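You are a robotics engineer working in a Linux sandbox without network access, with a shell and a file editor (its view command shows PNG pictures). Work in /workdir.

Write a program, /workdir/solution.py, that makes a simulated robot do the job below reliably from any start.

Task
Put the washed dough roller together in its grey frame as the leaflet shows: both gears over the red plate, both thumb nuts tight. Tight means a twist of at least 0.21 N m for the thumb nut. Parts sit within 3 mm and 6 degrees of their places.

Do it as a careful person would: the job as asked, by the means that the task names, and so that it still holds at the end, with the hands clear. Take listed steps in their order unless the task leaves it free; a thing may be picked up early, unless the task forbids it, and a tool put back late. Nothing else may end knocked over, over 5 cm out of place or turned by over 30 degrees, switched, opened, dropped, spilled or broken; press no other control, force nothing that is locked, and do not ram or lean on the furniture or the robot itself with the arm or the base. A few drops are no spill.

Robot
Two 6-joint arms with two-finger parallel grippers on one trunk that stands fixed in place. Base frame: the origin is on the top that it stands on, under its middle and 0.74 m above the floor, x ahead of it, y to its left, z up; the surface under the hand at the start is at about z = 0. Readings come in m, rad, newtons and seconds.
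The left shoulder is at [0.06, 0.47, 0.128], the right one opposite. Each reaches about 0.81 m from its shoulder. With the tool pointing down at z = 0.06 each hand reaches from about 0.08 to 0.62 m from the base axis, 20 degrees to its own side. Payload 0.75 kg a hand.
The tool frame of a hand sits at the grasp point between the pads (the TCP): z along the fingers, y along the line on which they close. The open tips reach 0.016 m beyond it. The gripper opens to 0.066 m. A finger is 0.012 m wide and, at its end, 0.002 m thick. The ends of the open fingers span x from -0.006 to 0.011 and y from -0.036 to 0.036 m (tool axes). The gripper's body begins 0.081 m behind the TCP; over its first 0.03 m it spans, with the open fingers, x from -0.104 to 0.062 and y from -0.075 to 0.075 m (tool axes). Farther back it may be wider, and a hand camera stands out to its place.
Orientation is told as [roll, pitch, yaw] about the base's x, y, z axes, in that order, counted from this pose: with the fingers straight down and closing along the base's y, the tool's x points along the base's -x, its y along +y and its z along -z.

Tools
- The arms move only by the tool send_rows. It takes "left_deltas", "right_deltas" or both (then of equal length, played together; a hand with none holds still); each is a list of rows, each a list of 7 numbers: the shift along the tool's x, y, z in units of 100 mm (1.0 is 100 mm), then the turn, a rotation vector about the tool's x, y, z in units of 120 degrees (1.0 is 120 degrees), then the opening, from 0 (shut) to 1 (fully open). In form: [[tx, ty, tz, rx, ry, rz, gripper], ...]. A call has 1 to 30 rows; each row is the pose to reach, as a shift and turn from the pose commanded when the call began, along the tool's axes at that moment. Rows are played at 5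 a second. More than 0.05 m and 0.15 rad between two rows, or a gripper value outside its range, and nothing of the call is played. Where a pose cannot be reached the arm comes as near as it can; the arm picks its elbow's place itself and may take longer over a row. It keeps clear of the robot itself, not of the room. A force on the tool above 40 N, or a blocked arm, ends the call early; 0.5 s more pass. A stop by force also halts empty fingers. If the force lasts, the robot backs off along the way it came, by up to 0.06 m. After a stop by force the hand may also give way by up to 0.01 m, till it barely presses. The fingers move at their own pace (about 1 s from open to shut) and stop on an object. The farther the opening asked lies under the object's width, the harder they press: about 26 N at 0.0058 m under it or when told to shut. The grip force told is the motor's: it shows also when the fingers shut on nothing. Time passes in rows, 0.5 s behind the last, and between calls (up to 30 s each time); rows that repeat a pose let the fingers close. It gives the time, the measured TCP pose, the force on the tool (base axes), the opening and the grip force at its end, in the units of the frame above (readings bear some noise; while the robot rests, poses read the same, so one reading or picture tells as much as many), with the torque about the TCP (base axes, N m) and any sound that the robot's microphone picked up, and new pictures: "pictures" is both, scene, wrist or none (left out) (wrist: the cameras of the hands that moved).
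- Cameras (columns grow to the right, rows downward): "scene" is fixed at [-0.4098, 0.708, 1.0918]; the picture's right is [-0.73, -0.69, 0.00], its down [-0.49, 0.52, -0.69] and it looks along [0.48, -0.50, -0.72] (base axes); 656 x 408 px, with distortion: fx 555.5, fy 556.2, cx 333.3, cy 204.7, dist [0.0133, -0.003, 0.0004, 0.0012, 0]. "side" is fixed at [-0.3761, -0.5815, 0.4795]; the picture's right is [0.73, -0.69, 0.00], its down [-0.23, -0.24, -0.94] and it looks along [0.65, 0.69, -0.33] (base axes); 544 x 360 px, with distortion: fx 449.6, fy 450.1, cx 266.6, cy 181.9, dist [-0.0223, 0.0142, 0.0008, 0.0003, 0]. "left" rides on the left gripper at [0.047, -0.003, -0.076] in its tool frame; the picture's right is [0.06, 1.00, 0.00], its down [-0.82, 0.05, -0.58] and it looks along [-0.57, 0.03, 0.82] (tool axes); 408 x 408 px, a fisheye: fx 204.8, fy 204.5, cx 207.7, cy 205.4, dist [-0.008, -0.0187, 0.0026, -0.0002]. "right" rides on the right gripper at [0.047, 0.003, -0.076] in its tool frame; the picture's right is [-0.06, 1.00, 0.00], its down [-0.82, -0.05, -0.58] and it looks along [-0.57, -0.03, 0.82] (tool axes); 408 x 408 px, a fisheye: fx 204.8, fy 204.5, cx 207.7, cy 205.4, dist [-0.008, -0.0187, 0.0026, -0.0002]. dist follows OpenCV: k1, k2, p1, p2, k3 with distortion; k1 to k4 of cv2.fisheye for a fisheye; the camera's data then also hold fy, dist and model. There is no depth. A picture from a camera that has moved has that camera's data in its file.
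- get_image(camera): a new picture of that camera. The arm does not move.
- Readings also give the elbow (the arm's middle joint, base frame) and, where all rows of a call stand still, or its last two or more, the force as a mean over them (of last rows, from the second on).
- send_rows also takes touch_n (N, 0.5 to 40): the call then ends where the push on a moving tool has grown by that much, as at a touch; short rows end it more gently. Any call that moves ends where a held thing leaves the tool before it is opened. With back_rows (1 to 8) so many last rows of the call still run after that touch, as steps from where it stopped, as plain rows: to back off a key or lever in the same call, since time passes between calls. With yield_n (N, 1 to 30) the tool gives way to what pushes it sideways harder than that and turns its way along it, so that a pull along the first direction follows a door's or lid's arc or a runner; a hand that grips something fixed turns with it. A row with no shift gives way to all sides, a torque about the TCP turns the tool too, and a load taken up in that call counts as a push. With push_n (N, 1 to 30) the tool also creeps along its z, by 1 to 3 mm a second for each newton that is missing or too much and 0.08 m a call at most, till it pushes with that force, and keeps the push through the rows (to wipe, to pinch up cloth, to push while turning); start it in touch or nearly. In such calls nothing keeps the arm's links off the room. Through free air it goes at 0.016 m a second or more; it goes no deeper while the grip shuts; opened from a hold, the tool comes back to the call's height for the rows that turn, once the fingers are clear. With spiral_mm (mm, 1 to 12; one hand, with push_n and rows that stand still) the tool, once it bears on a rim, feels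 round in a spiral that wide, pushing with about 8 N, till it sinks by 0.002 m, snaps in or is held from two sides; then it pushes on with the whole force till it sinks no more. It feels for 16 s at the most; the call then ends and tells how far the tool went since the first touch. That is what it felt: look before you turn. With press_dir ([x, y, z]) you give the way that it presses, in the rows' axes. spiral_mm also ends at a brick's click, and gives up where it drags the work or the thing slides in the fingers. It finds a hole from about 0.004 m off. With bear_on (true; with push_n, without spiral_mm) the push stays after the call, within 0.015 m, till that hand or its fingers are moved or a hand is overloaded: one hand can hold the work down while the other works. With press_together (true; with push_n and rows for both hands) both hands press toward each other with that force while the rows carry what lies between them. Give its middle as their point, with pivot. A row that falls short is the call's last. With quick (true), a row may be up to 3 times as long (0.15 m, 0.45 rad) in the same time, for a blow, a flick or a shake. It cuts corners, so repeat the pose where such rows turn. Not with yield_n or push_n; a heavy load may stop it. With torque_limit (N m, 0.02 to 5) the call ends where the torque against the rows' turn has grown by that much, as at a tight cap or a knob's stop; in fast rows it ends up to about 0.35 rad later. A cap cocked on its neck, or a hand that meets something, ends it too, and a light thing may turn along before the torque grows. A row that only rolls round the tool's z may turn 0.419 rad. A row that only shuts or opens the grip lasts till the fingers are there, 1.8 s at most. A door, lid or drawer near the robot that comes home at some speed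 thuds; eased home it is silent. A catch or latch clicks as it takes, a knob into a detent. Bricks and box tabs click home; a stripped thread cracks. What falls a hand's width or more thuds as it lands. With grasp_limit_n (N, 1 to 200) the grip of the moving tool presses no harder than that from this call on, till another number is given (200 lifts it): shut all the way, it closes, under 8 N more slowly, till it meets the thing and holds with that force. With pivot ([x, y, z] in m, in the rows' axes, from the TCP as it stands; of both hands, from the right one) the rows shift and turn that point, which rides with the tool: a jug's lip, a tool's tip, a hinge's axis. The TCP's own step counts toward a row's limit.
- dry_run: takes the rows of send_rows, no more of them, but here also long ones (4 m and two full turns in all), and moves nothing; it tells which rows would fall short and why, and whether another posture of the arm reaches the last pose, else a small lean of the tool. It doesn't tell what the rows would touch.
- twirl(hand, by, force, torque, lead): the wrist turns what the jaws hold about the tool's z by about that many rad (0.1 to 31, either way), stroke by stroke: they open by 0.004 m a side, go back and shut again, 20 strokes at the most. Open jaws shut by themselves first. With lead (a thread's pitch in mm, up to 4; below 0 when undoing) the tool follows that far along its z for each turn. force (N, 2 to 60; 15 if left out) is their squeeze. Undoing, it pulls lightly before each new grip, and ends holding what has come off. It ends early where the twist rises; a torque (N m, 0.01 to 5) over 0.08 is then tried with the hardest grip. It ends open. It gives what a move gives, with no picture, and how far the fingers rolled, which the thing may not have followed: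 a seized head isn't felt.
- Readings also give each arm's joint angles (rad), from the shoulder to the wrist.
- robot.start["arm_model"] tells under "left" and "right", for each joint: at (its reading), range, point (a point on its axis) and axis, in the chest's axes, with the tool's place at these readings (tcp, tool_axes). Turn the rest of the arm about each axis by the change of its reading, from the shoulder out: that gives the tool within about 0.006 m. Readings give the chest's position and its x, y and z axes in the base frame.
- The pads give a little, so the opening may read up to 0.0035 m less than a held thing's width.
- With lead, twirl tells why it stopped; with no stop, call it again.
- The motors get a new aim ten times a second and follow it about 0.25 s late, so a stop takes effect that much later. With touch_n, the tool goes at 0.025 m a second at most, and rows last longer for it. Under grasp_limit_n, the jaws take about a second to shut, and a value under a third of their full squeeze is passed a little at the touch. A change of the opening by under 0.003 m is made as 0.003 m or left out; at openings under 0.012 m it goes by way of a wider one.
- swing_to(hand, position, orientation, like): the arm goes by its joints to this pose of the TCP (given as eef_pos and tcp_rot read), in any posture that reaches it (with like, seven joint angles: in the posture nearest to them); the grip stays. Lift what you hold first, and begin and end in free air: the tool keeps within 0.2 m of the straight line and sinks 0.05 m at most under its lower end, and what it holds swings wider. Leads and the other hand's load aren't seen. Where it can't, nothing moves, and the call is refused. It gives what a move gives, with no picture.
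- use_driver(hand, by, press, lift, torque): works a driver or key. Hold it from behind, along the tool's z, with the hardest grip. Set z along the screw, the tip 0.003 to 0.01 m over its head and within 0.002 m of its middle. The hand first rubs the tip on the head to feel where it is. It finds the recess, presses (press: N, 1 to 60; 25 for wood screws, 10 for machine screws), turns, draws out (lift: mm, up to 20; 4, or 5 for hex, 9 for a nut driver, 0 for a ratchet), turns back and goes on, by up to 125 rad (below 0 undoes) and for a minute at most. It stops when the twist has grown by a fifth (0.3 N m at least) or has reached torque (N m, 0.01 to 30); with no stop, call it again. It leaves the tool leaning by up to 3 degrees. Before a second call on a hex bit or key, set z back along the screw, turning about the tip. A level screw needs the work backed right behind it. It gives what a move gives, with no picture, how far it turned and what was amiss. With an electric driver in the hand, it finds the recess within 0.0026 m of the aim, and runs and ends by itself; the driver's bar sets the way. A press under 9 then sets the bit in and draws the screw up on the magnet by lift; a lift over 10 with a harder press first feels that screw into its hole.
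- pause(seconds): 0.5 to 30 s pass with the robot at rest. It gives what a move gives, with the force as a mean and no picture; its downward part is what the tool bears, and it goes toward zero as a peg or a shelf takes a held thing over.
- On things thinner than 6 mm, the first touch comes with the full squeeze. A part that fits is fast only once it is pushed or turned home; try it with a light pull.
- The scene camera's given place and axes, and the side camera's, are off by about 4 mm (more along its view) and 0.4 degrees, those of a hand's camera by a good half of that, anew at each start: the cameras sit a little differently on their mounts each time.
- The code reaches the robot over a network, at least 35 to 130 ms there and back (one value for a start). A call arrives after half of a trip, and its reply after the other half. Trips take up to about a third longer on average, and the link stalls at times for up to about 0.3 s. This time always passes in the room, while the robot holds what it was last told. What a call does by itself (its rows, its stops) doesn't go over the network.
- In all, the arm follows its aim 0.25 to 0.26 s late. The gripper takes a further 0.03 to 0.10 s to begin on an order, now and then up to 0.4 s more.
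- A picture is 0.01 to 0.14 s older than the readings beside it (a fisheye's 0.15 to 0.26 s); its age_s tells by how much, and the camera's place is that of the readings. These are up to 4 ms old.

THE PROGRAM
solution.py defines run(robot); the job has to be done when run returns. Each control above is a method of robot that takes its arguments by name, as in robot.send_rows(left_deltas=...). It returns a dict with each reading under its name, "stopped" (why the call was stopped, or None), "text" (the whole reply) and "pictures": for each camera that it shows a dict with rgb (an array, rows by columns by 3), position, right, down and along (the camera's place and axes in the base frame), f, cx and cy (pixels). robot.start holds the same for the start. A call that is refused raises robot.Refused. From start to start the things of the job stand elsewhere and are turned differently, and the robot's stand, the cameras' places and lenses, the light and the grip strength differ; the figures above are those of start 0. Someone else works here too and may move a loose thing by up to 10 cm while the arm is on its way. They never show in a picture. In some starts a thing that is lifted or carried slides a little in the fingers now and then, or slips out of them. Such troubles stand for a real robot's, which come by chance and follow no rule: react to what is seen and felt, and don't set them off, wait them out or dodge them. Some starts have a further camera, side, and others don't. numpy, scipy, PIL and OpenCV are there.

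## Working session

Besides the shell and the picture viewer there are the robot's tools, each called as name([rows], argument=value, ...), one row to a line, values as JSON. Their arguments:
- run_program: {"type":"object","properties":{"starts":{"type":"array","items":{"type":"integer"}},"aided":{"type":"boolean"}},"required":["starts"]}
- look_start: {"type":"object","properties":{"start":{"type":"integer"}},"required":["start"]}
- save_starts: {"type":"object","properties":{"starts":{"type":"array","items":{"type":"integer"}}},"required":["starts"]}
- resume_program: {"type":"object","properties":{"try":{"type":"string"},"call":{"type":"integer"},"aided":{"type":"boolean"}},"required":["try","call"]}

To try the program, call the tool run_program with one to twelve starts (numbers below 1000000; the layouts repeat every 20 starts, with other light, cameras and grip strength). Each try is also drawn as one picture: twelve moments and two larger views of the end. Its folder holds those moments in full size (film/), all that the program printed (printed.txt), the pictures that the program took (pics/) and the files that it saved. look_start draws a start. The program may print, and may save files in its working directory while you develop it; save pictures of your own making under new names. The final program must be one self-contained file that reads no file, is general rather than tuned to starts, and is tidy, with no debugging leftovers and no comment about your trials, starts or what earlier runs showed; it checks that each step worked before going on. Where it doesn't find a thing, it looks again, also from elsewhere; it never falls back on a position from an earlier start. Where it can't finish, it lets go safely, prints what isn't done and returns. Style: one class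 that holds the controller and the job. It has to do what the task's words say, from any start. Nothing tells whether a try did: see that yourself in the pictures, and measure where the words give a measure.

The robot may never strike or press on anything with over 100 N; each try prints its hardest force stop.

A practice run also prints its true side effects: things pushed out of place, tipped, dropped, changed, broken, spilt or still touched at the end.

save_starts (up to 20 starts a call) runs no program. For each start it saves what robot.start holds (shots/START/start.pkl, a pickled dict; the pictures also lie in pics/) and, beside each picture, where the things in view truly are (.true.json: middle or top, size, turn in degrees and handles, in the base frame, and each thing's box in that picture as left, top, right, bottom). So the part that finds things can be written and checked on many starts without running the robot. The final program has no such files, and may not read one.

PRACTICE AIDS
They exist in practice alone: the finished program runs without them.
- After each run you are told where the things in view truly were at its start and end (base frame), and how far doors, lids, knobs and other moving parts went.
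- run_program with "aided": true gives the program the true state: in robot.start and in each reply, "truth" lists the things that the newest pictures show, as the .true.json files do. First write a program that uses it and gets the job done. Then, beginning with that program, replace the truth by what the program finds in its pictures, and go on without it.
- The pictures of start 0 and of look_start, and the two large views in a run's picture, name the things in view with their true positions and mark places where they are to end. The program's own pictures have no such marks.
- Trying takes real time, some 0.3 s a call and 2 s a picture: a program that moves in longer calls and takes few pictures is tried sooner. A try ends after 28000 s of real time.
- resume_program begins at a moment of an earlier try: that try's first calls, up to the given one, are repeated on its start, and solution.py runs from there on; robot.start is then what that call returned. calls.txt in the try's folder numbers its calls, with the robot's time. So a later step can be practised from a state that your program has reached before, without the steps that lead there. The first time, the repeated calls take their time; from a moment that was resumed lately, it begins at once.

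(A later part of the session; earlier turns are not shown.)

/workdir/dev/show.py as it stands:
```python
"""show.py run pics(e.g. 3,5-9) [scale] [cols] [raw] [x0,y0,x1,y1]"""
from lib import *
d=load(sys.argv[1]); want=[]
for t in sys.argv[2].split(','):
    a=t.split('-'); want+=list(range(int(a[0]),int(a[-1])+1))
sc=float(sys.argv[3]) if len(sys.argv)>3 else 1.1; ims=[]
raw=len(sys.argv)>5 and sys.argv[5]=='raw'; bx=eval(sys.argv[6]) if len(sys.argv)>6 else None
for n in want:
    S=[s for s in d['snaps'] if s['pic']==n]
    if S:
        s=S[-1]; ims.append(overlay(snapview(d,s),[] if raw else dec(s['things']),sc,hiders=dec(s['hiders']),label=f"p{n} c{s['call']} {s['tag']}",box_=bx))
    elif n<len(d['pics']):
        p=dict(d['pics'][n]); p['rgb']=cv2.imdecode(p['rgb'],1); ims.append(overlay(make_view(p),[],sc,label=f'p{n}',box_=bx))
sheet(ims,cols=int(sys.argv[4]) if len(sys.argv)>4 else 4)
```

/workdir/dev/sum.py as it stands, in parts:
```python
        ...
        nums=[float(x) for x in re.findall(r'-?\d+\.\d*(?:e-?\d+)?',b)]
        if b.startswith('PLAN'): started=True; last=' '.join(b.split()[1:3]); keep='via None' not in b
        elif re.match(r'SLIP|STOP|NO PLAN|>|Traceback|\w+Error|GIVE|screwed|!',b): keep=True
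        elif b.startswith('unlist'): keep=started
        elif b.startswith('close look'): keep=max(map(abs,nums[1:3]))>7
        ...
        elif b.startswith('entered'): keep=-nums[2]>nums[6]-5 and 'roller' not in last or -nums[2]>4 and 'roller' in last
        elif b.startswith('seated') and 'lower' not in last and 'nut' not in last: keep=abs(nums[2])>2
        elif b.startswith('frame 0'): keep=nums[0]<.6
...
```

run_program(starts=[20,22,28,29,31,32,33,34,36,38], aided=true)

```text
start 20: the program ran to its end; ended at 1005 s after 671 calls; force stops 0; side effects: none; picture: runs/014_start20/film.png
truly, at the start (base frame, m): lower bearing block middle [0.151, 0.135, 0.009], turned 105.0 degrees; lower bearing block middle [0.443, -0.132, 0.009], turned 74.0 degrees; middle bearing block middle [0.109, -0.023, 0.021], turned -29.0 degrees; middle bearing block middle [0.127, -0.113, 0.021], turned 94.0 degrees; upper bearing block middle [0.138, 0.071, 0.019], turned 54.0 degrees; upper bearing block middle [0.512, -0.27, 0.019], turned 116.0 degrees; handwheel roller middle [0.142, 0.269, 0.036], turned -76.0 degrees; plain roller middle [0.227, 0.299, 0.036], turned -76.0 degrees; dough chute middle [0.396, 0.149, 0.017], turned -129.0 degrees; dough chute middle [0.35, -0.195, 0.017], turned -93.0 degrees; bridge bar middle [0.412, -0.015, 0.006], turned -87.0 degrees; thumb nut middle [0.599, 0.288, 0.008], turned 32.0 degrees; thumb nut middle [0.188, -0.162, 0.008], turned 17.0 degrees; dough roller leaflet middle [0.577, 0.006, 0.133], turned -90.0 degrees; roller rest middle [0.181, 0.294, 0.02], turned -76.0 degrees
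truly, at the end (base frame, m): lower bearing block middle [0.27, 0.085, 0.039], turned -90.0 degrees; lower bearing block middle [0.27, -0.045, 0.039], turned 90.0 degrees; middle bearing block middle [0.271, 0.085, 0.069], turned -90.0 degrees; middle bearing block middle [0.27, -0.045, 0.069], turned -90.0 degrees; upper bearing block middle [0.27, 0.085, 0.108], turned -90.0 degrees; upper bearing block middle [0.27, -0.045, 0.108], turned 90.0 degrees; handwheel roller middle [0.27, 0.006, 0.048], turned -90.0 degrees; plain roller middle [0.271, 0.013, 0.089], turned -90.0 degrees; dough chute middle [0.217, 0.02, 0.063], turned 90.0 degrees; dough chute middle [0.323, 0.02, 0.063], turned 90.0 degrees; bridge bar middle [0.27, 0.021, 0.134], turned -90.0 degrees; thumb nut middle [0.243, 0.085, 0.148], turned -32.0 degrees; thumb nut middle [0.297, -0.045, 0.148], turned -162.0 degrees; roller rest middle [0.183, 0.294, 0.02], turned -76.0 degrees
calls 671 pics 75 cpu 58

start 22: the program ran to its end; ended at 1015 s after 622 calls; force stops 0; side effects: none; picture: runs/014_start22/film.png
truly, at the start (base frame, m): lower bearing block middle [0.352, -0.111, 0.009], turned 27.0 degrees; lower bearing block middle [0.245, -0.1, 0.009], turned -8.0 degrees; middle bearing block middle [0.088, -0.039, 0.021], turned -107.0 degrees; middle bearing block middle [0.411, -0.106, 0.021], turned -154.0 degrees; upper bearing block middle [0.266, -0.247, 0.019], turned -35.0 degrees; upper bearing block middle [0.358, -0.189, 0.019], turned -81.0 degrees; handwheel roller middle [0.215, 0.35, 0.036], turned -93.0 degrees; plain roller middle [0.305, 0.354, 0.036], turned -93.0 degrees; dough chute middle [0.439, 0.259, 0.017], turned 62.0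 degrees; dough chute middle [0.485, -0.132, 0.017], turned -96.0 degrees; bridge bar middle [0.468, 0.103, 0.006], turned 87.0 degrees; thumb nut middle [0.585, 0.378, 0.008], turned 162.0 degrees; thumb nut middle [0.431, -0.032, 0.008], turned 71.0 degrees; roller rest middle [0.259, 0.362, 0.02], turned -93.0 degrees; dough roller leaflet middle [0.631, 0.064, 0.133], turned -90.0 degrees
truly, at the end (base frame, m): lower bearing block middle [0.32, 0.005, 0.039], turned 90.0 degrees; lower bearing block middle [0.32, 0.135, 0.039], turned -90.0 degrees; middle bearing block middle [0.321, 0.135, 0.069], turned -90.0 degrees; middle bearing block middle [0.32, 0.005, 0.069], turned 90.0 degrees; upper bearing block middle [0.32, 0.135, 0.108], turned 90.0 degrees; upper bearing block middle [0.32, 0.005, 0.108], turned 90.0 degrees; handwheel roller middle [0.32, 0.056, 0.048], turned -90.0 degrees; plain roller middle [0.321, 0.064, 0.089], turned -90.0 degrees; dough chute middle [0.373, 0.069, 0.063], turned -90.0 degrees; dough chute middle [0.267, 0.07, 0.063], turned -90.0 degrees; bridge bar middle [0.321, 0.069, 0.134], turned -90.0 degrees; thumb nut middle [0.293, 0.135, 0.148], turned 151.0 degrees; thumb nut middle [0.347, 0.005, 0.148], turned 91.0 degrees; roller rest middle [0.26, 0.362, 0.02], turned -93.0 degrees
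calls 622 pics 77 cpu 50

start 28: the program ran to its end; ended at 1004 s after 661 calls; force stops 0; side effects: none; picture: runs/014_start28/film.png
truly, at the start (base frame, m): lower bearing block middle [0.139, 0.046, 0.009], turned -167.0 degrees; lower bearing block middle [0.468, -0.159, 0.009], turned 42.0 degrees; middle bearing block middle [0.229, -0.169, 0.021], turned 134.0 degrees; middle bearing block middle [0.346, -0.26, 0.021], turned -160.0 degrees; upper bearing block middle [0.394, -0.096, 0.019], turned 97.0 degrees; upper bearing block middle [0.191, 0.017, 0.019], turned -179.0 degrees; handwheel roller middle [0.305, 0.352, 0.036], turned -72.0 degrees; plain roller middle [0.388, 0.388, 0.036], turned -72.0 degrees; dough chute middle [0.194, 0.219, 0.017], turned 94.0 degrees; dough chute middle [0.447, -0.301, 0.017], turned -177.0 degrees; bridge bar middle [0.466, 0.063, 0.006], turned -92.0 degrees; thumb nut middle [0.456, 0.243, 0.008], turned 27.0 degrees; thumb nut middle [0.348, -0.202, 0.008], turned 90.0 degrees; dough roller leaflet middle [0.628, 0.054, 0.133], turned -88.0 degrees; roller rest middle [0.343, 0.38, 0.02], turned -72.0 degrees
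truly, at the end (base frame, m): lower bearing block middle [0.321, 0.135, 0.039], turned 90.0 degrees; lower bearing block middle [0.32, 0.005, 0.039], turned 90.0 degrees; middle bearing block middle [0.32, 0.135, 0.069], turned 90.0 degrees; middle bearing block middle [0.32, 0.005, 0.069], turned -90.0 degrees; upper bearing block middle [0.32, 0.005, 0.108], turned -90.0 degrees; upper bearing block middle [0.32, 0.135, 0.108], turned 90.0 degrees; handwheel roller middle [0.321, 0.055, 0.048], turned -90.0 degrees; plain roller middle [0.32, 0.064, 0.089], turned -90.0 degrees; dough chute middle [0.373, 0.07, 0.063], turned 90.0 degrees; dough chute middle [0.267, 0.07, 0.063], turned -90.0 degrees; bridge bar middle [0.319, 0.07, 0.134], turned -90.0 degrees; thumb nut middle [0.293, 0.135, 0.148], turned 21.0 degrees; thumb nut middle [0.347, 0.005, 0.148], turned 3.0 degrees; roller rest middle [0.343, 0.38, 0.02], turned -72.0 degrees
calls 661 pics 76 cpu 53

start 29: the program ran to its end; ended at 977 s after 629 calls; force stops 0; side effects: none; picture: runs/014_start29/film.png
truly, at the start (base frame, m): lower bearing block middle [0.119, -0.212, 0.009], turned 95.0 degrees; lower bearing block middle [0.299, -0.304, 0.009], turned 21.0 degrees; middle bearing block middle [0.223, -0.173, 0.021], turned 72.0 degrees; middle bearing block middle [0.146, -0.143, 0.021], turned -176.0 degrees; upper bearing block middle [0.36, -0.308, 0.019], turned 4.0 degrees; upper bearing block middle [0.228, -0.255, 0.019], turned -116.0 degrees; handwheel roller middle [0.202, 0.317, 0.036], turned -94.0 degrees; plain roller middle [0.292, 0.319, 0.036], turned -94.0 degrees; dough chute middle [0.392, 0.162, 0.017], turned -104.0 degrees; dough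 chute middle [0.374, -0.159, 0.017], turned -71.0 degrees; bridge bar middle [0.432, -0.012, 0.006], turned -90.0 degrees; thumb nut middle [0.037, 0.097, 0.008], turned 14.0 degrees; thumb nut middle [0.435, -0.342, 0.008], turned -102.0 degrees; roller rest middle [0.247, 0.328, 0.02], turned -94.0 degrees
truly, at the end (base frame, m): lower bearing block middle [0.271, 0.085, 0.039], turned 90.0 degrees; lower bearing block middle [0.27, -0.045, 0.039], turned 90.0 degrees; middle bearing block middle [0.27, -0.045, 0.069], turned -90.0 degrees; middle bearing block middle [0.27, 0.085, 0.069], turned 90.0 degrees; upper bearing block middle [0.27, -0.045, 0.108], turned -90.0 degrees; upper bearing block middle [0.27, 0.085, 0.108], turned -90.0 degrees; handwheel roller middle [0.271, 0.005, 0.048], turned -90.0 degrees; plain roller middle [0.271, 0.014, 0.089], turned -90.0 degrees; dough chute middle [0.323, 0.02, 0.063], turned -90.0 degrees; dough chute middle [0.217, 0.02, 0.063], turned 90.0 degrees; bridge bar middle [0.271, 0.019, 0.134], turned -90.0 degrees; thumb nut middle [0.243, 0.085, 0.148], turned -34.0 degrees; thumb nut middle [0.297, -0.045, 0.148], turned 68.0 degrees; roller rest middle [0.247, 0.328, 0.02], turned -94.0 degrees
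calls 629 pics 75 cpu 53

start 31: the program ran to its end; ended at 1069 s after 689 calls; force stops 0; side effects: none; picture: runs/014_start31/film.png
truly, at the start (base frame, m): lower bearing block middle [0.335, -0.162, 0.009], turned 160.0 degrees; lower bearing block middle [0.207, -0.053, 0.009], turned -154.0 degrees; middle bearing block middle [0.308, -0.241, 0.021], turned -100.0 degrees; middle bearing block middle [0.138, 0.047, 0.021], turned -8.0 degrees; upper bearing block middle [0.25, -0.146, 0.019], turned -101.0 degrees; upper bearing block middle [0.454, -0.094, 0.019], turned 97.0 degrees; handwheel roller middle [0.213, 0.342, 0.036], turned -112.0 degrees; plain roller middle [0.3, 0.316, 0.036], turned -112.0 degrees; dough chute middle [0.408, 0.29, 0.017], turned 93.0 degrees; dough chute middle [0.559, -0.284, 0.017], turned 58.0 degrees; bridge bar middle [0.447, 0.064, 0.006], turned -101.0 degrees; thumb nut middle [0.496, 0.47, 0.008], turned -91.0 degrees; thumb nut middle [0.368, -0.229, 0.008], turned -90.0 degrees; roller rest middle [0.26, 0.339, 0.02], turned -112.0 degrees; dough roller leaflet middle [0.624, 0.115, 0.133], turned -92.0 degrees
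truly, at the end (base frame, m): lower bearing block middle [0.32, 0.005, 0.039], turned 90.0 degrees; lower bearing block middle [0.32, 0.135, 0.039], turned 90.0 degrees; middle bearing block middle [0.32, 0.005, 0.069], turned -90.0 degrees; middle bearing block middle [0.32, 0.135, 0.069], turned 90.0 degrees; upper bearing block middle [0.32, 0.005, 0.108], turned 90.0 degrees; upper bearing block middle [0.32, 0.135, 0.108], turned 90.0 degrees; handwheel roller middle [0.32, 0.056, 0.048], turned -90.0 degrees; plain roller middle [0.319, 0.064, 0.089], turned -90.0 degrees; dough chute middle [0.373, 0.07, 0.063], turned -90.0 degrees; dough chute middle [0.267, 0.07, 0.063], turned 91.0 degrees; bridge bar middle [0.32, 0.069, 0.134], turned -90.0 degrees; thumb nut middle [0.293, 0.135, 0.148], turned -95.0 degrees; thumb nut middle [0.347, 0.005, 0.148], turned 50.0 degrees; roller rest middle [0.261, 0.338, 0.02], turned -112.0 degrees
calls 689 pics 79 cpu 52

start 32: the program ran to its end; ended at 1031 s after 646 calls; force stops 0; side effects: none; picture: runs/014_start32/film.png
truly, at the start (base frame, m): lower bearing block middle [0.442, -0.262, 0.009], turned 43.0 degrees; lower bearing block middle [0.183, -0.155, 0.009], turned 110.0 degrees; middle bearing block middle [0.274, -0.097, 0.021], turned 25.0 degrees; middle bearing block middle [0.306, -0.174, 0.021], turned 124.0 degrees; upper bearing block middle [0.184, 0.094, 0.019], turned -17.0 degrees; upper bearing block middle [0.361, -0.109, 0.019], turned 36.0 degrees; handwheel roller middle [0.244, 0.323, 0.036], turned -56.0 degrees; plain roller middle [0.314, 0.38, 0.036], turned -56.0 degrees; dough chute middle [0.516, 0.423, 0.017], turned -73.0 degrees;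 dough chute middle [0.541, -0.318, 0.017], turned -146.0 degrees; bridge bar middle [0.45, 0.276, 0.006], turned -88.0 degrees; thumb nut middle [0.429, 0.436, 0.008], turned 119.0 degrees; thumb nut middle [0.374, -0.185, 0.008], turned -154.0 degrees; roller rest middle [0.273, 0.359, 0.02], turned -56.0 degrees
truly, at the end (base frame, m): lower bearing block middle [0.32, 0.135, 0.039], turned -90.0 degrees; lower bearing block middle [0.32, 0.005, 0.039], turned 90.0 degrees; middle bearing block middle [0.32, 0.135, 0.069], turned -90.0 degrees; middle bearing block middle [0.32, 0.005, 0.069], turned -90.0 degrees; upper bearing block middle [0.32, 0.135, 0.108], turned 90.0 degrees; upper bearing block middle [0.32, 0.005, 0.108], turned -90.0 degrees; handwheel roller middle [0.321, 0.055, 0.048], turned -90.0 degrees; plain roller middle [0.32, 0.064, 0.089], turned -90.0 degrees; dough chute middle [0.373, 0.07, 0.063], turned 90.0 degrees; dough chute middle [0.267, 0.07, 0.063], turned -90.0 degrees; bridge bar middle [0.32, 0.071, 0.134], turned 90.0 degrees; thumb nut middle [0.293, 0.135, 0.148], turned 111.0 degrees; thumb nut middle [0.347, 0.005, 0.148], turned -19.0 degrees; roller rest middle [0.273, 0.36, 0.02], turned -56.0 degrees
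calls 646 pics 78 cpu 51

start 33: the program ran to its end; ended at 1070 s after 693 calls; force stops 0; side effects: none; picture: runs/014_start33/film.png
truly, at the start (base frame, m): lower bearing block middle [0.493, -0.147, 0.009], turned -61.0 degrees; lower bearing block middle [0.331, -0.14, 0.009], turned 125.0 degrees; middle bearing block middle [0.107, -0.228, 0.021], turned -46.0 degrees; middle bearing block middle [0.139, 0.03, 0.021], turned -151.0 degrees; upper bearing block middle [0.406, -0.151, 0.019], turned -33.0 degrees; upper bearing block middle [0.411, -0.227, 0.019], turned -47.0 degrees; handwheel roller middle [0.213, 0.277, 0.036], turned -114.0 degrees; plain roller middle [0.299, 0.248, 0.036], turned -114.0 degrees; dough chute middle [0.422, 0.191, 0.017], turned 88.0 degrees; dough chute middle [0.319, -0.309, 0.017], turned 119.0 degrees; bridge bar middle [0.451, 0.002, 0.006], turned -91.0 degrees; thumb nut middle [0.499, 0.367, 0.008], turned -127.0 degrees; thumb nut middle [0.552, -0.262, 0.008], turned 138.0 degrees; roller rest middle [0.26, 0.272, 0.02], turned -114.0 degrees; dough roller leaflet middle [0.634, 0.02, 0.133], turned -90.0 degrees
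truly, at the end (base frame, m): lower bearing block middle [0.32, -0.045, 0.039], turned -90.0 degrees; lower bearing block middle [0.32, 0.085, 0.039], turned 90.0 degrees; middle bearing block middle [0.32, -0.045, 0.069], turned -90.0 degrees; middle bearing block middle [0.32, 0.085, 0.069], turned -90.0 degrees; upper bearing block middle [0.32, -0.045, 0.108], turned 90.0 degrees; upper bearing block middle [0.32, 0.085, 0.108], turned -90.0 degrees; handwheel roller middle [0.319, 0.005, 0.048], turned -90.0 degrees; plain roller middle [0.32, 0.015, 0.089], turned -90.0 degrees; dough chute middle [0.373, 0.02, 0.063], turned 90.0 degrees; dough chute middle [0.267, 0.02, 0.063], turned -90.0 degrees; bridge bar middle [0.321, 0.019, 0.134], turned -90.0 degrees; thumb nut middle [0.293, 0.085, 0.148], turned -130.0 degrees; thumb nut middle [0.347, -0.045, 0.148], turned -146.0 degrees; roller rest middle [0.257, 0.273, 0.02], turned -114.0 degrees
calls 693 pics 78 cpu 56

start 34: the program ran to its end; ended at 1185 s after 770 calls; force stops 0; side effects: none; picture: runs/014_start34/film.png
truly, at the start (base frame, m): lower bearing block middle [0.384, -0.113, 0.009], turned 56.0 degrees; lower bearing block middle [0.153, -0.071, 0.009], turned -164.0 degrees; middle bearing block middle [0.259, -0.208, 0.021], turned 109.0 degrees; middle bearing block middle [0.259, -0.152, 0.021], turned -100.0 degrees; upper bearing block middle [0.466, -0.29, 0.019], turned 166.0 degrees; upper bearing block middle [0.318, -0.11, 0.019], turned 14.0 degrees; handwheel roller middle [0.204, 0.36, 0.036], turned -100.0 degrees; plain roller middle [0.294, 0.353, 0.036], turned -100.0 degrees; dough chute middle [0.42, 0.469, 0.017], turned 14.0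 degrees; dough chute middle [0.396, -0.196, 0.017], turned -169.0 degrees; bridge bar middle [0.479, -0.001, 0.006], turned -87.0 degrees; thumb nut middle [0.5, 0.31, 0.008], turned 105.0 degrees; thumb nut middle [0.538, -0.252, 0.008], turned 11.0 degrees; roller rest middle [0.25, 0.367, 0.02], turned -100.0 degrees; dough roller leaflet middle [0.634, 0.07, 0.133], turned -90.0 degrees
truly, at the end (base frame, m): lower bearing block middle [0.32, 0.005, 0.039], turned -90.0 degrees; lower bearing block middle [0.321, 0.135, 0.039], turned 90.0 degrees; middle bearing block middle [0.32, 0.005, 0.069], turned 90.0 degrees; middle bearing block middle [0.32, 0.135, 0.069], turned -90.0 degrees; upper bearing block middle [0.32, 0.005, 0.108], turned -90.0 degrees; upper bearing block middle [0.32, 0.135, 0.108], turned 90.0 degrees; handwheel roller middle [0.321, 0.056, 0.048], turned -90.0 degrees; plain roller middle [0.32, 0.064, 0.089], turned -90.0 degrees; dough chute middle [0.373, 0.07, 0.063], turned 90.0 degrees; dough chute middle [0.267, 0.07, 0.063], turned 90.0 degrees; bridge bar middle [0.32, 0.069, 0.134], turned -90.0 degrees; thumb nut middle [0.293, 0.135, 0.148], turned 67.0 degrees; thumb nut middle [0.347, 0.005, 0.148], turned 160.0 degrees; roller rest middle [0.251, 0.367, 0.02], turned -100.0 degrees
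calls 770 pics 93 cpu 58

start 36: the program ran to its end; ended at 848 s after 488 calls; force stops 16, the hardest at 50 N; side effects: none; picture: runs/014_start36/film.png
truly, at the start (base frame, m): lower bearing block middle [0.383, -0.365, 0.009], turned 101.0 degrees; lower bearing block middle [0.176, -0.245, 0.009], turned -5.0 degrees; middle bearing block middle [0.087, 0.026, 0.021], turned -26.0 degrees; middle bearing block middle [0.368, -0.097, 0.021], turned -87.0 degrees; upper bearing block middle [0.202, -0.151, 0.019], turned 171.0 degrees; upper bearing block middle [0.079, -0.133, 0.019], turned -24.0 degrees; handwheel roller middle [0.135, 0.246, 0.036], turned -91.0 degrees; plain roller middle [0.225, 0.253, 0.036], turned -91.0 degrees; dough chute middle [0.335, 0.206, 0.017], turned 61.0 degrees; dough chute middle [0.477, -0.267, 0.017], turned -27.0 degrees; bridge bar middle [0.365, 0.033, 0.006], turned -93.0 degrees; thumb nut middle [0.466, 0.306, 0.008], turned 150.0 degrees; thumb nut middle [0.339, -0.164, 0.008], turned 33.0 degrees; dough roller leaflet middle [0.523, 0.038, 0.133], turned -89.0 degrees; roller rest middle [0.18, 0.259, 0.02], turned -91.0 degrees
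truly, at the end (base frame, m): lower bearing block middle [0.22, -0.045, 0.039], turned 90.0 degrees; lower bearing block middle [0.22, 0.085, 0.039], turned -90.0 degrees; middle bearing block middle [0.22, 0.085, 0.069], turned -90.0 degrees; middle bearing block middle [0.22, -0.045, 0.069], turned 90.0 degrees; upper bearing block middle [0.22, -0.045, 0.108], turned -90.0 degrees; upper bearing block middle [0.22, 0.085, 0.108], turned 90.0 degrees; handwheel roller middle [0.219, 0.005, 0.048], turned -90.0 degrees; plain roller middle [0.219, 0.013, 0.089], turned -90.0 degrees; dough chute middle [0.166, 0.008, 0.073], turned 99.0 degrees; dough chute middle [0.273, 0.02, 0.063], turned 90.0 degrees; bridge bar middle [0.365, 0.033, 0.006], turned -93.0 degrees; thumb nut middle [0.466, 0.306, 0.008], turned 150.0 degrees; thumb nut middle [0.339, -0.164, 0.008], turned 33.0 degrees; roller rest middle [0.181, 0.259, 0.02], turned -91.0 degrees
Not done: no dough chute was found that a hand can take. Still to set in: dough chute, bridge bar, thumb nut.
calls 488 pics 109 cpu 65

start 38: the program ran to its end; ended at 967 s after 628 calls; force stops 0; side effects: none; picture: runs/014_start38/film.png
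truly, at the start (base frame, m): lower bearing block middle [0.405, -0.29, 0.009], turned -140.0 degrees; lower bearing block middle [0.35, -0.362, 0.009], turned 95.0 degrees; middle bearing block middle [0.166, 0.082, 0.021], turned 29.0 degrees; middle bearing block middle [0.137, -0.046, 0.021], turned -59.0 degrees; upper bearing block middle [0.422, 0.087, 0.019], turned 133.0 degrees; upper bearing block middle [0.539, -0.413, 0.019], turned -167.0 degrees; handwheel roller middle [0.185, 0.251, 0.036], turned -118.0 degrees; plain roller middle [0.268, 0.216, 0.036], turned -118.0 degrees; dough chute middle [0.345, -0.222, 0.017], turned 178.0 degrees; dough chute middle [0.443, -0.43, 0.017], turned 90.0 degrees; bridge bar middle [0.467, -0.03, 0.006], turned -90.0 degrees; thumb nut middle [0.387, 0.204, 0.008], turned -159.0 degrees; thumb nut middle [0.209, -0.275, 0.008], turned 157.0 degrees; roller rest middle [0.23, 0.243, 0.02], turned -118.0 degrees
truly, at the end (base frame, m): lower bearing block middle [0.32, 0.035, 0.039], turned 90.0 degrees; lower bearing block middle [0.32, -0.095, 0.039], turned 90.0 degrees; middle bearing block middle [0.32, 0.035, 0.069], turned 90.0 degrees; middle bearing block middle [0.32, -0.095, 0.069], turned 90.0 degrees; upper bearing block middle [0.32, 0.035, 0.108], turned -90.0 degrees; upper bearing block middle [0.32, -0.095, 0.108], turned 90.0 degrees; handwheel roller middle [0.321, -0.045, 0.048], turned -90.0 degrees; plain roller middle [0.321, -0.036, 0.089], turned -90.0 degrees; dough chute middle [0.267, -0.03, 0.063], turned 90.0 degrees; dough chute middle [0.373, -0.03, 0.063], turned 90.0 degrees; bridge bar middle [0.321, -0.031, 0.134], turned -90.0 degrees; thumb nut middle [0.293, 0.035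, 0.148], turned -169.0 degrees; thumb nut middle [0.347, -0.095, 0.148], turned 38.0 degrees; roller rest middle [0.231, 0.243, 0.02], turned -119.0 degrees
calls 628 pics 74 cpu 46
```

```bash
cd /workdir && sed -i "s/keep='via None' not in b/keep='room' in b/; s/GIVE|screwed|!/GIVE|!/" dev/sum.py && python - <<'E'
s=open('/workdir/dev/sum.py').read()
s=s.replace("        elif b.startswith('unlist')","        elif b.startswith('screwed'): keep=nums[0]<.29 or abs(nums[2])>2\n        elif b.startswith('check'): keep=nums[2]<.4 or max(map(abs,nums[4:7]))>2.5\n        elif b.startswith('unlist')")
s=s.replace("and 'nut' not in last: keep=abs(nums[2])>2","and 'nut' not in last: keep=abs(nums[2])>(3.5 if 'roller' in last else 2)")
open('/workdir/dev/sum.py','w').write(s)
E
python dev/sum.py 014 12; grep -h screwed runs/014*/log.txt | awk '{printf "%s ", $4}'
```

```text
014_start20
281 p58   held 0.8 0.98 0.62 [ 1.2 0.1 3.2 0.8 14.5 0.7] w 2.8 <dough chute>
326 p65   held 0.77 0.32 0.75 [-0.6 0.2 3.8 0.2 -0.7 0.2] w 27.6 <bridge bar>
014_start22
210 p46   unlist upper bearing block [ 353.5 -186.8] 0.24 0.0 0.07 <upper bearing>
014_start28
260 p54   seated [-0.3 -0.1 -2.4 -0. 0.1 -0.1] <upper bearing>
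351 p70   entered [ -1.9 0.8 -15.5 1.4 1. -0.1] entry 16.0 <thumb nut>
353 p71   held 0.77 0.97 0.74 [ 0.1 -0.1 -0.9 -0.6 4.9 -0.2] w 27.0 <thumb nut>
014_start29

014_start31
166 p38   entered [ -0.5 -0.3 -80.5 -1.1 0.6 -0.1] entry 80.0 <middle bearing>
014_start32
147 p37   seated [-0.8 0.4 -2.4 0.5 0.1 0. ] <middle bearing>
252 p54   seated [-1.3 -0.2 -2.5 0.3 0.1 0.1] <upper bearing>
014_start33
 43 p19   unlist upper bearing block [409.9 -52.1] 0.42 0.24 0.23 <lower bearing>
014_start34
 92 p27    > send_rows left hand out of reach, approached as far as the arm can: row 4 (row 4: the arm would meet the robot's body; short by 0.00 m an <handwheel roller>
 92 p27 STOP send_rows left hand out of reach, approached as far as the arm can: row 4 (row 4: the arm would meet the robot's body; short by 0.00 m an <handwheel roller>
 94 p27    > send_rows left hand out of reach, approached as far as the arm can: row 1 (row 1: the arm would meet the robot's body; short by 0.00 m an <handwheel roller>
 94 p27 STOP send_rows left hand out of reach, approached as far as the arm can: row 1 (row 1: the arm would meet the robot's body; short by 0.00 m an <handwheel roller>
 96 p27    > send_rows left hand out of reach, approached as far as the arm can: row 1 (row 1: the arm would meet the robot's body; short by 0.00 m an <handwheel roller>
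 96 p27 STOP send_rows left hand out of reach, approached as far as the arm can: row 1 (row 1: the arm would meet the robot's body; short by 0.00 m an <handwheel roller>
184 p41 STOP send_rows stopped in row 7 (left hand): the held thing left the tool; the commanded pose is now the measured one at [ 230. 57. 170.6] w 0 <middle bearing>
184 p41 SLIP middle bearing block [ 229.2 58.2 129.2] <middle bearing>
187 p42 NO PLAN middle bearing block 0 [] [21] <middle bearing>
356 p70   held 0.85 0.99 0.62 [-1. 0. 5.1 -0.8 1.7 0.5] w 2.9 <dough chute>
571 p84   held 0.83 0.92 0.89 [ -3.8 0.6 3.9 -0. -12.3 -0.1] w 28.7 <thumb nut>
576 p85   entered [ -1.1 -0.1 -13.3 0.7 0.4 -0.3] entry 16.0 <thumb nut>
014_start36
 43 p19   close look 0.53 [-8.4 1.3 1.5 0.4 0.4 -5.3] z 5.6 <lower bearing>
 50 p20   held 0.79 0.92 0.9 [-1.7 0.4 4. -2. -0.9 -0.1] w 22.4 <lower bearing>
 63 p23   close look 0.75 [ 8.1 -6.8 -0. -0.4 0.2 -3.2] z -1.4 <lower bearing>
154 p37   unlist middle bearing block [356. -92.5] 0.42 0.66 0.38 <middle bearing>
172 p40   seated [-1.1 0.1 -5. 0.1 0.1 0.1] <middle bearing>
177 p41   check middle bearing block 0.63 0.84 0.63 0.8 [ 0.4 -0.4 5.5 -0.3 1. 0.5] <middle bearing>
179 p42   check middle bearing block 0.72 0.55 0.62 0.62 [ 0.1 -0.3 5.3 -0. 0.4 0.8] <middle bearing>
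181 p43   check middle bearing block 0.67 0.78 0.67 0.84 [ 0.3 -0.1 5. -0. 0.2 -0.4] <middle bearing>
181 p43 ! rework handwheel roller <middle bearing>
294 p59   unlist dough chute [ 468.1 -262.1] 0.5 0.88 0.48 <dough chute>
308 p62   seated [-0.2 -0.3 2.2 -0.3 -0. -0. ] <dough chute>
326 p66   held 0.76 0.98 0.7 [ -1.1 0. 0.8 1.5 -25.2 -0.3] w 3.0 <dough chute>
014_start38
 69 p24   held 0.76 0.93 0.89 [-4.3 0.2 11.4 -0.5 -2.5 0.7] w 22.4 <lower bearing>
153 p37   close look 0.72 [10. 7.7 1.1 0.5 -0.6 0.4] z 1.4 <middle bearing>
234 p50   close look 0.6 [ 2.6 8.8 0.1 0.1 -0.1 0.9] z -5.2 <upper bearing>
255 p54   close look 0.81 [-6.8 9.4 0.4 0.1 0.9 -0.2] z -1.0 <dough chute>
335 p68   entered [ -0.8 -0.7 -17.3 -1.1 1.1 -0.2] entry 16.0 <thumb nut>
0.431 0.316 0.451 0.32 0.303 0.342 0.296 0.344 0.336 0.319 0.488 0.306 0.333 0.367 0.341 0.186 0.304 0.327 0.33 
```

```bash
cd /workdir && awk '$1>=309' runs/014_start36/log.txt | grep -v -E 'CHECKPOINT|frame 0' | sed 's/(the readings are from after the stop); the commanded pose is now the measured one//' | cut -c1-190 | head -60
```

```text
314 p63   check dough chute 0.78 0.98 0.78 1.0 [-0.5 0. 0.1 0.6 -0.1 -0.2]
314 p63 PLAN dough chute left from [ 334.8 202.4 1.4] to [ 0. -53.] via None cost 2.3=0.4+1.9+0.0 tilt 20 drop 0.0
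317 p64   close look 0.76 [ 0.2 -1.5 -1.2 -0.4 0.6 -0.2] z -0.6
320 p64   settle 1 [ 1.2 -0.7 -0.1 0.1 -0.4 0.1]
322 p64   gripped 3.0 [ 0.6 -0.5 -0.3 0.1 -0.2 0. ]
324 p65   held 0.75 0.99 0.69 [-0.5 0.3 0.2 0.5 -0.2 0. ] w 3.0
324 p65   route short by 19.4 ends [0.0, 6.3] gap -1.6
326 p66   held 0.76 0.98 0.7 [ -1.1 0. 0.8 1.5 -25.2 -0.3] w 3.0
335 p66   settle 8 [ 9.6 1.9 -7.8 0.9 -0.4 -0.5]
336 p66   entered [11.9 5.2 -9.8 0.9 -0.7 -0. ] entry 12.7
338 p67   held 0.81 0.98 0.7 [-0.1 0.1 -1.5 -0.7 -1.3 -0.2] w 3.0
347 p67   settle 8 [13.4 3.3 -0.2 0.2 -1.4 -0.3]
348 p67 STOP send_rows stopped in row 8 (left hand): the force on the tool passed its limit at 44 N  at [ 155.3 57.4 94.8] w 3.0
348 p67   entered [ 13.1 5.3 -10.9 1. -0.7 0.2] entry 12.7
351 p68   held 0.82 0.98 0.71 [ 0.4 0.2 -1.6 -1. -0.2 -0.2] w 3.0
360 p68   settle 8 [14.1 2.7 -0.8 0.2 -0.6 1.1]
361 p68 STOP send_rows stopped in row 5 (left hand): the force on the tool passed its limit at 40 N  at [ 154.9 58.4 98. ] w 3.0
361 p68   entered [ 14.4 3.9 -15.8 0.6 -0.7 1.3] entry 12.7
363 p68 STOP send_rows stopped in row 3 (left hand): the force on the tool passed its limit at 40 N  at [ 154.2 60.2 99.5] w 3.0
364 p69   held 0.83 0.98 0.71 [ 0.1 0. -0.4 -0.7 0. -0.1] w 3.0
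374 p69   settle 8 [15.1 5.5 -1.4 0.7 -0.7 2.3]
375 p69 STOP send_rows stopped in row 5 (left hand): the force on the tool passed its limit at 40 N  at [ 155.4 59. 98.2] w 3.0
375 p69   entered [ 13.8 4.1 -16.4 0.6 -0.4 1.5] entry 12.7
377 p69 STOP send_rows stopped in row 3 (left hand): the force on the tool passed its limit at 40 N  at [ 155.1 63.3 100.1] w 3.0
378 p70   held 0.83 0.98 0.71 [ 0. 0. -0. 0. -0. -0.] w 3.0
380 p70 STOP send_rows stopped in row 3 (left hand): the force on the tool passed its limit at 40 N  at [ 155.5 62.6 100.3] w 3.0
382 p70 STOP send_rows stopped in row 2 (left hand): the force on the tool passed its limit at 40 N  at [ 155.5 62.5 100. ] w 3.0
382 p70   settle 0 [14.5 -0.2 -0.7 -0.6 -0.3 1.3]
384 p70 STOP send_rows stopped in row 3 (left hand): the force on the tool passed its limit at 40 N  at [ 155.7 62.9 98.4] w 3.0
384 p70   entered [ 13.4 -0.5 -15.8 -0.6 -0.2 1.4] entry 12.7
386 p70 STOP send_rows stopped in row 3 (left hand): the force on the tool passed its limit at 40 N  at [ 154.9 64.7 99.5] w 3.0
387 p71   held 0.82 0.98 0.71 [-0. -0. 0. 0. -0. -0.] w 3.0
389 p71 STOP send_rows stopped in row 3 (left hand): the force on the tool passed its limit at 40 N  at [ 155.3 64.2 99.3] w 3.0
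393 p71 STOP send_rows stopped in row 2 (left hand): the force on the tool passed its limit at 40 N  at [ 155.4 63.5 99.5] w 3.0
393 p71   settle 2 [12.8 -1.9 0.1 -0.5 -0.1 1.1]
395 p71 STOP send_rows stopped in row 4 (left hand): the force on the tool passed its limit at 40 N  at [ 155.5 63.4 98.6] w 3.0
395 p71   entered [ 13.6 -1.7 -15.7 -0.3 -0.1 1.1] entry 12.7
397 p71 STOP send_rows stopped in row 3 (left hand): the force on the tool passed its limit at 40 N  at [ 155. 63.3 98.4] w 3.0
399 p71 STOP send_rows stopped in row 4 (left hand): the force on the tool passed its limit at 40 N  at [ 154.5 65.3 103.6] w 3.0
402 p72   held 0.69 0.96 0.71 [-0.2 0.6 -4.9 0.3 0.8 -2.9] w 3.6
403 p72 STOP send_rows stopped in row 5 (left hand): the force on the tool passed its limit at 50 N  at [ 159. 50.6 89.7] w 4.3
405 p72 STOP send_rows stopped in row 6 (left hand): the force on the tool passed its limit at 45 N  at [ 159.2 50.8 90. ] w 4.0
405 p72   set down [-59. -7. -58.3 1.8 3.1 -4.8]
409 p72 PLAN dough chute right from [ 100. 0. 0.] to [ 0. -53.] via (([ 100., -180.]), ([ 0., 0., 1.])) cost 5.2=2.8+0.0+0.0 tilt 0 drop 0.0
410 p72   route short by 18.7 ends [30.0, 11.1] gap 8.7
413 p73   unlist dough chute [ 100. 0.] 0.28 0.0 0.08
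413 p73   close look 0.76 [ 0. 0. 0. 0. 0. 0.] z False
413 p73 NO PLAN dough chute 0 [] [20]
413 p73   route short by 4.0 ends [10.1, 30.0] gap 10.1
450 p91 NO PLAN dough chute 0 [] [20]
487 p109NO PLAN dough chute 0 [] [20]
487 p109GIVE UP no dough chute was found that a hand can take
```

```bash
cd /workdir/dev && python show.py 014_start36 64-71 1.0 4
```

```text
(no output)
```

View /workdir/v/a.png

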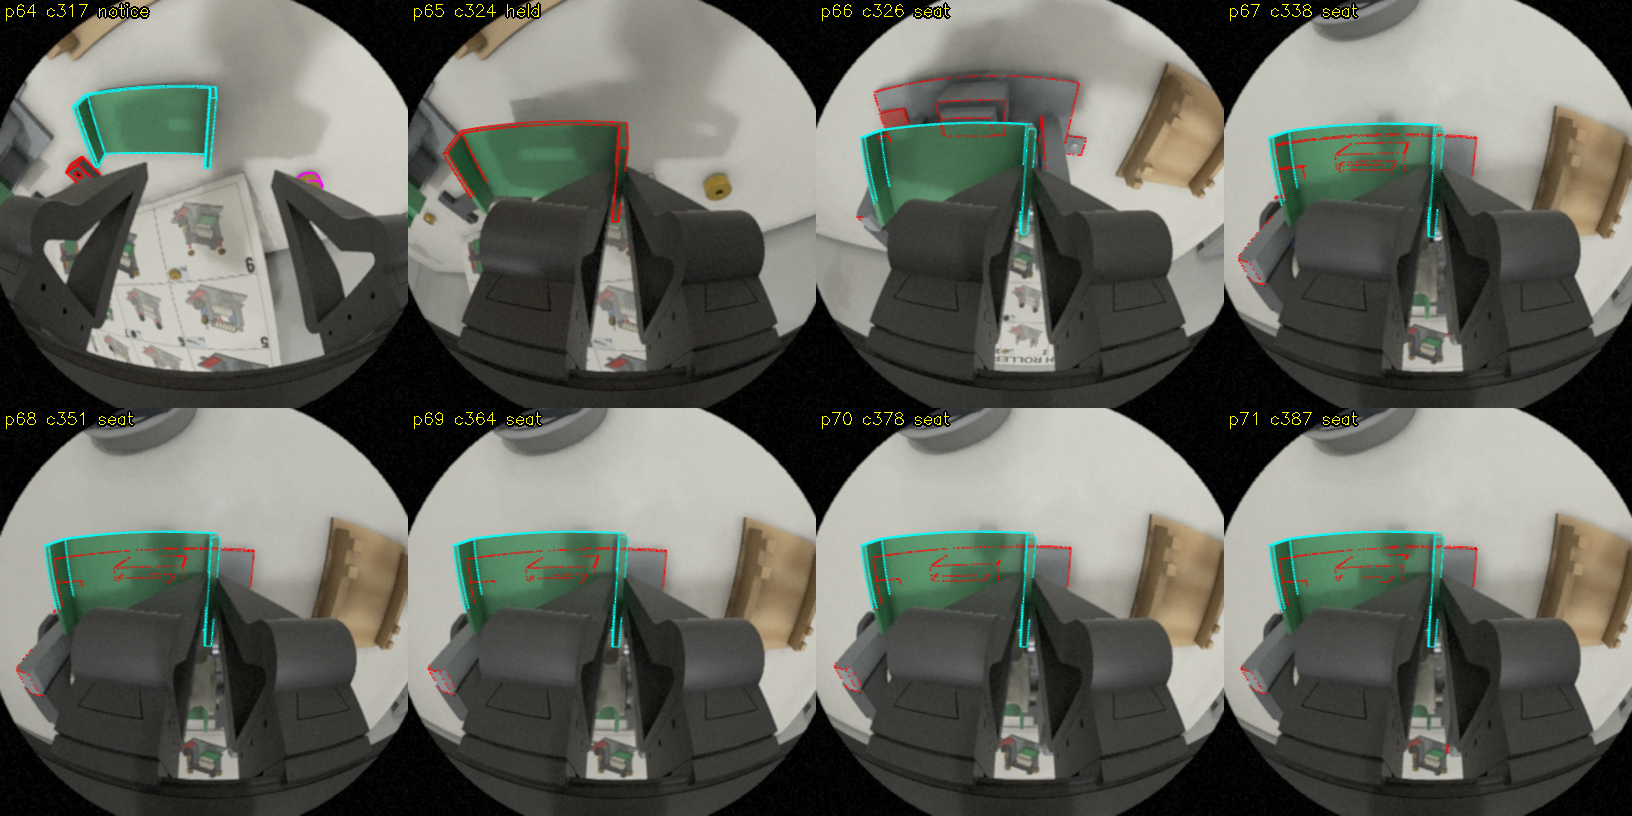

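```bash
cd /workdir && F='CHECKPOINT|frame 0'; awk '$1>=86 && $1<=104' runs/014_start34/log.txt | grep -v -E "$F|STOP" | cut -c1-260; echo; awk '$1>=176 && $1<=222' runs/014_start34/log.txt | grep -v -E "$F" | cut -c1-150; echo; awk '$1>=571' runs/014_start34/log.txt | grep -v -E "$F|settle" | cut -c1-130; grep -h 'route short' runs/014*/log.txt | awk '{print $NF}' | sort -n | head -20 | tr '\n' ' '
```

```text
 86 p26   check lower bearing block 0.72 0.32 0.44 0.68 [ 0.3 -0.3 0.5 -1. 0.3 -0.1]
 86 p26 PLAN handwheel roller left from [ 208.4 375.3 33.2] to [ 0.3 0. ] via None cost 9.6=0.5+9.1+0.0 tilt 20 drop 0.0
 90 p27   close look 0.78 [ 2. -0.5 1.9 0.1 0.3 -0.1] z 35.1
 92 p27    > send_rows left hand out of reach, approached as far as the arm can: row 4 (row 4: the arm would meet the robot's body; short by 0.005 m and 0.0 rad)
 94 p27    > send_rows left hand out of reach, approached as far as the arm can: row 1 (row 1: the arm would meet the robot's body; short by 0.005 m and 0.0 rad)
 96 p27    > send_rows left hand out of reach, approached as far as the arm can: row 1 (row 1: the arm would meet the robot's body; short by 0.005 m and 0.017 rad)
 99 p27   settle 4 [ 0.6 -0.6 1. -0.5 -0.8 0.1]
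101 p27   gripped 39.3 [ 0.7 -0.5 0.4 -0.4 -0.9 0.2]
103 p28   held 0.75 0.48 0.95 [ 0.3 0.5 -0.8 -0.2 -0.4 -0.1] w 39.3
103 p28   route short by 8.6 ends [7.2, 12.1] gap 8.5

179 p40   settle 2 [-0.1 0.6 -0.2 -0.2 -0.3 0.1]
181 p40   gripped 21.9 [ 0.4 -0.6 -0.1 -0.4 -0.4 0.2]
183 p41   held 0.77 0.85 0.93 [ 0.4 0.6 -0.2 -0.6 -0. -0.1] w 21.9
184 p41 STOP send_rows stopped in row 7 (left hand): the held thing left the tool; the commanded pose is now the measured one at [ 230. 57. 170.6] w 0
184 p41 SLIP middle bearing block [ 229.2 58.2 129.2]
187 p42 NO PLAN middle bearing block 0 [] [21]
189 p43 PLAN middle bearing block right from [ 162.7 141.9 12.1] to [-65. 0.] via (([ 140., 0.]), ([ 0., 0., 1.])) cost 17.9=1.8+1.2+12.0 tilt 50 drop
193 p44   close look 0.68 [ 0.6 -2.7 -2.1 -1. -0.1 -0.4] z 10.7
196 p44   settle 1 [ 0.9 0.7 0.4 -0. -0.6 -0.4]
198 p44   gripped 36.2 [ 0.9 0.5 0.2 -0.1 -0.5 -0.5]
200 p45   held 0.71 0.94 0.95 [-0. 0.1 -0.2 1.2 0.1 0.2] w 36.2
203 p46   held 0.68 0.84 0.96 [ 0.3 0.2 -0.1 0. 0.5 -0.2] w 36.2
205 p46   set down [-0.8 -1.3 0.1 -0.7 0.1 -0.3]
208 p46 PLAN middle bearing block left from [ 140. 0. 41.] to [-65. 0.] via None cost 2.9=0.0+2.9+0.0 tilt 0 drop 0.0
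212 p47   close look 0.7 [ 0.8 0.4 -0. 0.1 0.1 0.1] z 41.0
215 p47   settle 1 [ 0.1 -0.2 1.2 0.4 0.5 -0.2]
217 p47   gripped 21.8 [ 0.1 -0.2 1.2 0.4 0.4 -0.3]
219 p48   held 0.75 0.77 0.93 [ 0.5 0.6 0.4 -0.4 0.3 0. ] w 21.8
221 p49   held 0.76 0.92 0.93 [ 0. -0. 0. 0.2 0.2 -0. ] w 21.8

571 p84   held 0.83 0.92 0.89 [ -3.8 0.6 3.9 -0. -12.3 -0.1] w 28.7
574 p85   held 0.77 0.91 0.88 [-0.4 -0. -0.1 -0.2 -1.4 -0.2] w 28.7
576 p85   entered [ -1.1 -0.1 -13.3 0.7 0.4 -0.3] entry 16.0
578 p86   held 0.78 0.92 0.88 [-0.1 0.1 0.3 -0.3 -0.5 0. ] w 28.6
580 p86   entered [ -2.8 1.4 -12.3 0.7 0.6 0.3] entry 16.0
582 p87   held 0.78 0.91 0.79 [ 3. -0.2 -4.6 -0.1 -1.8 -0. ] w 27.0
589 p87   entered [ -1. 1.6 -16.2 0.9 0.7 -0. ] entry 16.0
591 p88   held 0.78 0.9 0.81 [-0.1 0.1 -0.3 -0.3 -0.4 -0.1] w 27.0
593 p88   entered [ 0.4 0.2 -8.2 0.3 0.4 -0.1] entry 16.0
594 p88   rise 0.142 h 8.1 w 27.9 q 2.9
604 p88   rise 0.054 h 7.8 w 30.6 q -1.4
606 p88   rise 0.076 h 7.5 w 28.9 q 0.17
608 p88   rise 0.094 h 7.2 w 28.6 q 1.7
610 p88   rise 0.145 h 7.0 w 28.1 q 2.9
619 p88   rise 0.14 h 6.9 w 30.8 q -2.9
620 p88   rise 0.114 h 6.9 w 30.8 q -2.8
621 p88   rise 0.105 h 6.9 w 30.8 q -2.8
622 p88   rise 0.114 h 6.9 w 30.8 q -2.7
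623 p88   rise 0.068 h 6.9 w 30.8 q -2.6
624 p88   rise 0.114 h 6.9 w 30.8 q -2.6
629 p88   rise 0.186 h 5.8 w 28.1 q 2.9
642 p88   rise 0.069 h 5.5 w 30.3 q -1.4
644 p88   rise 0.154 h 5.2 w 28.4 q 0.17
644 p88   screwed 0.186 base 0.068 h 5.2 strained 4.1
644 p88   seated [ -4.6 4. -6.8 45.1 -24.5 -125.6]
649 p89   check thumb nut 0.85 0.83 0.85 1.0 [ 0.6 0.4 4.9 0.2 -1. 0.1]
651 p90   check thumb nut 0.83 0.83 0.83 1.0 [-0.4 0.9 4.5 -0.5 1.1 0.1]
653 p91   check thumb nut 0.83 0.82 0.83 1.0 [ 0.2 -0.2 3.6 0.7 -0.3 0. ]
653 p91 ! rework thumb nut
663 p92   gripped 27.0 [ 0.4 0. -1.1 -0.2 0.1 -0.2]
695 p92   rise 0.074 h 2.6 w 27.4 q 0.34
696 p92   rise 0.054 h 2.6 w 27.4 q 0.4
704 p92   rise 0.054 h 2.1 w 27.0 q 2.6
758 p92   rise 0.124 h 0.0 w 29.6 q 1.5
759 p92   rise 0.224 h -0.01 w 29.6 q 1.6
760 p92   rise 0.209 h -0.02 w 29.6 q 1.6
761 p92   rise 0.208 h -0.03 w 29.6 q 1.7
762 p92   rise 0.142 h -0.04 w 29.4 q 1.8
764 p92   rise 0.304 h -0.11 w 27.4 q 2.1
764 p92   screwed 0.304 base 0.072 h -0.11 strained 0.84
764 p92   seated [ -2.9 0.7 -1.8 3.6 -2.3 -30. ]
769 p93   check thumb nut 0.83 0.81 0.83 1.0 [ 0.1 0.2 -0.1 -0. -1.1 0. ]
-2.1 -1.6 0.9347031491239374 1.7 3.1 3.6 3.9 3.9 4.0 4.1 4.3 5.3 5.6 5.6 5.7 5.7 5.7 5.9 6.0 6.0 
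```

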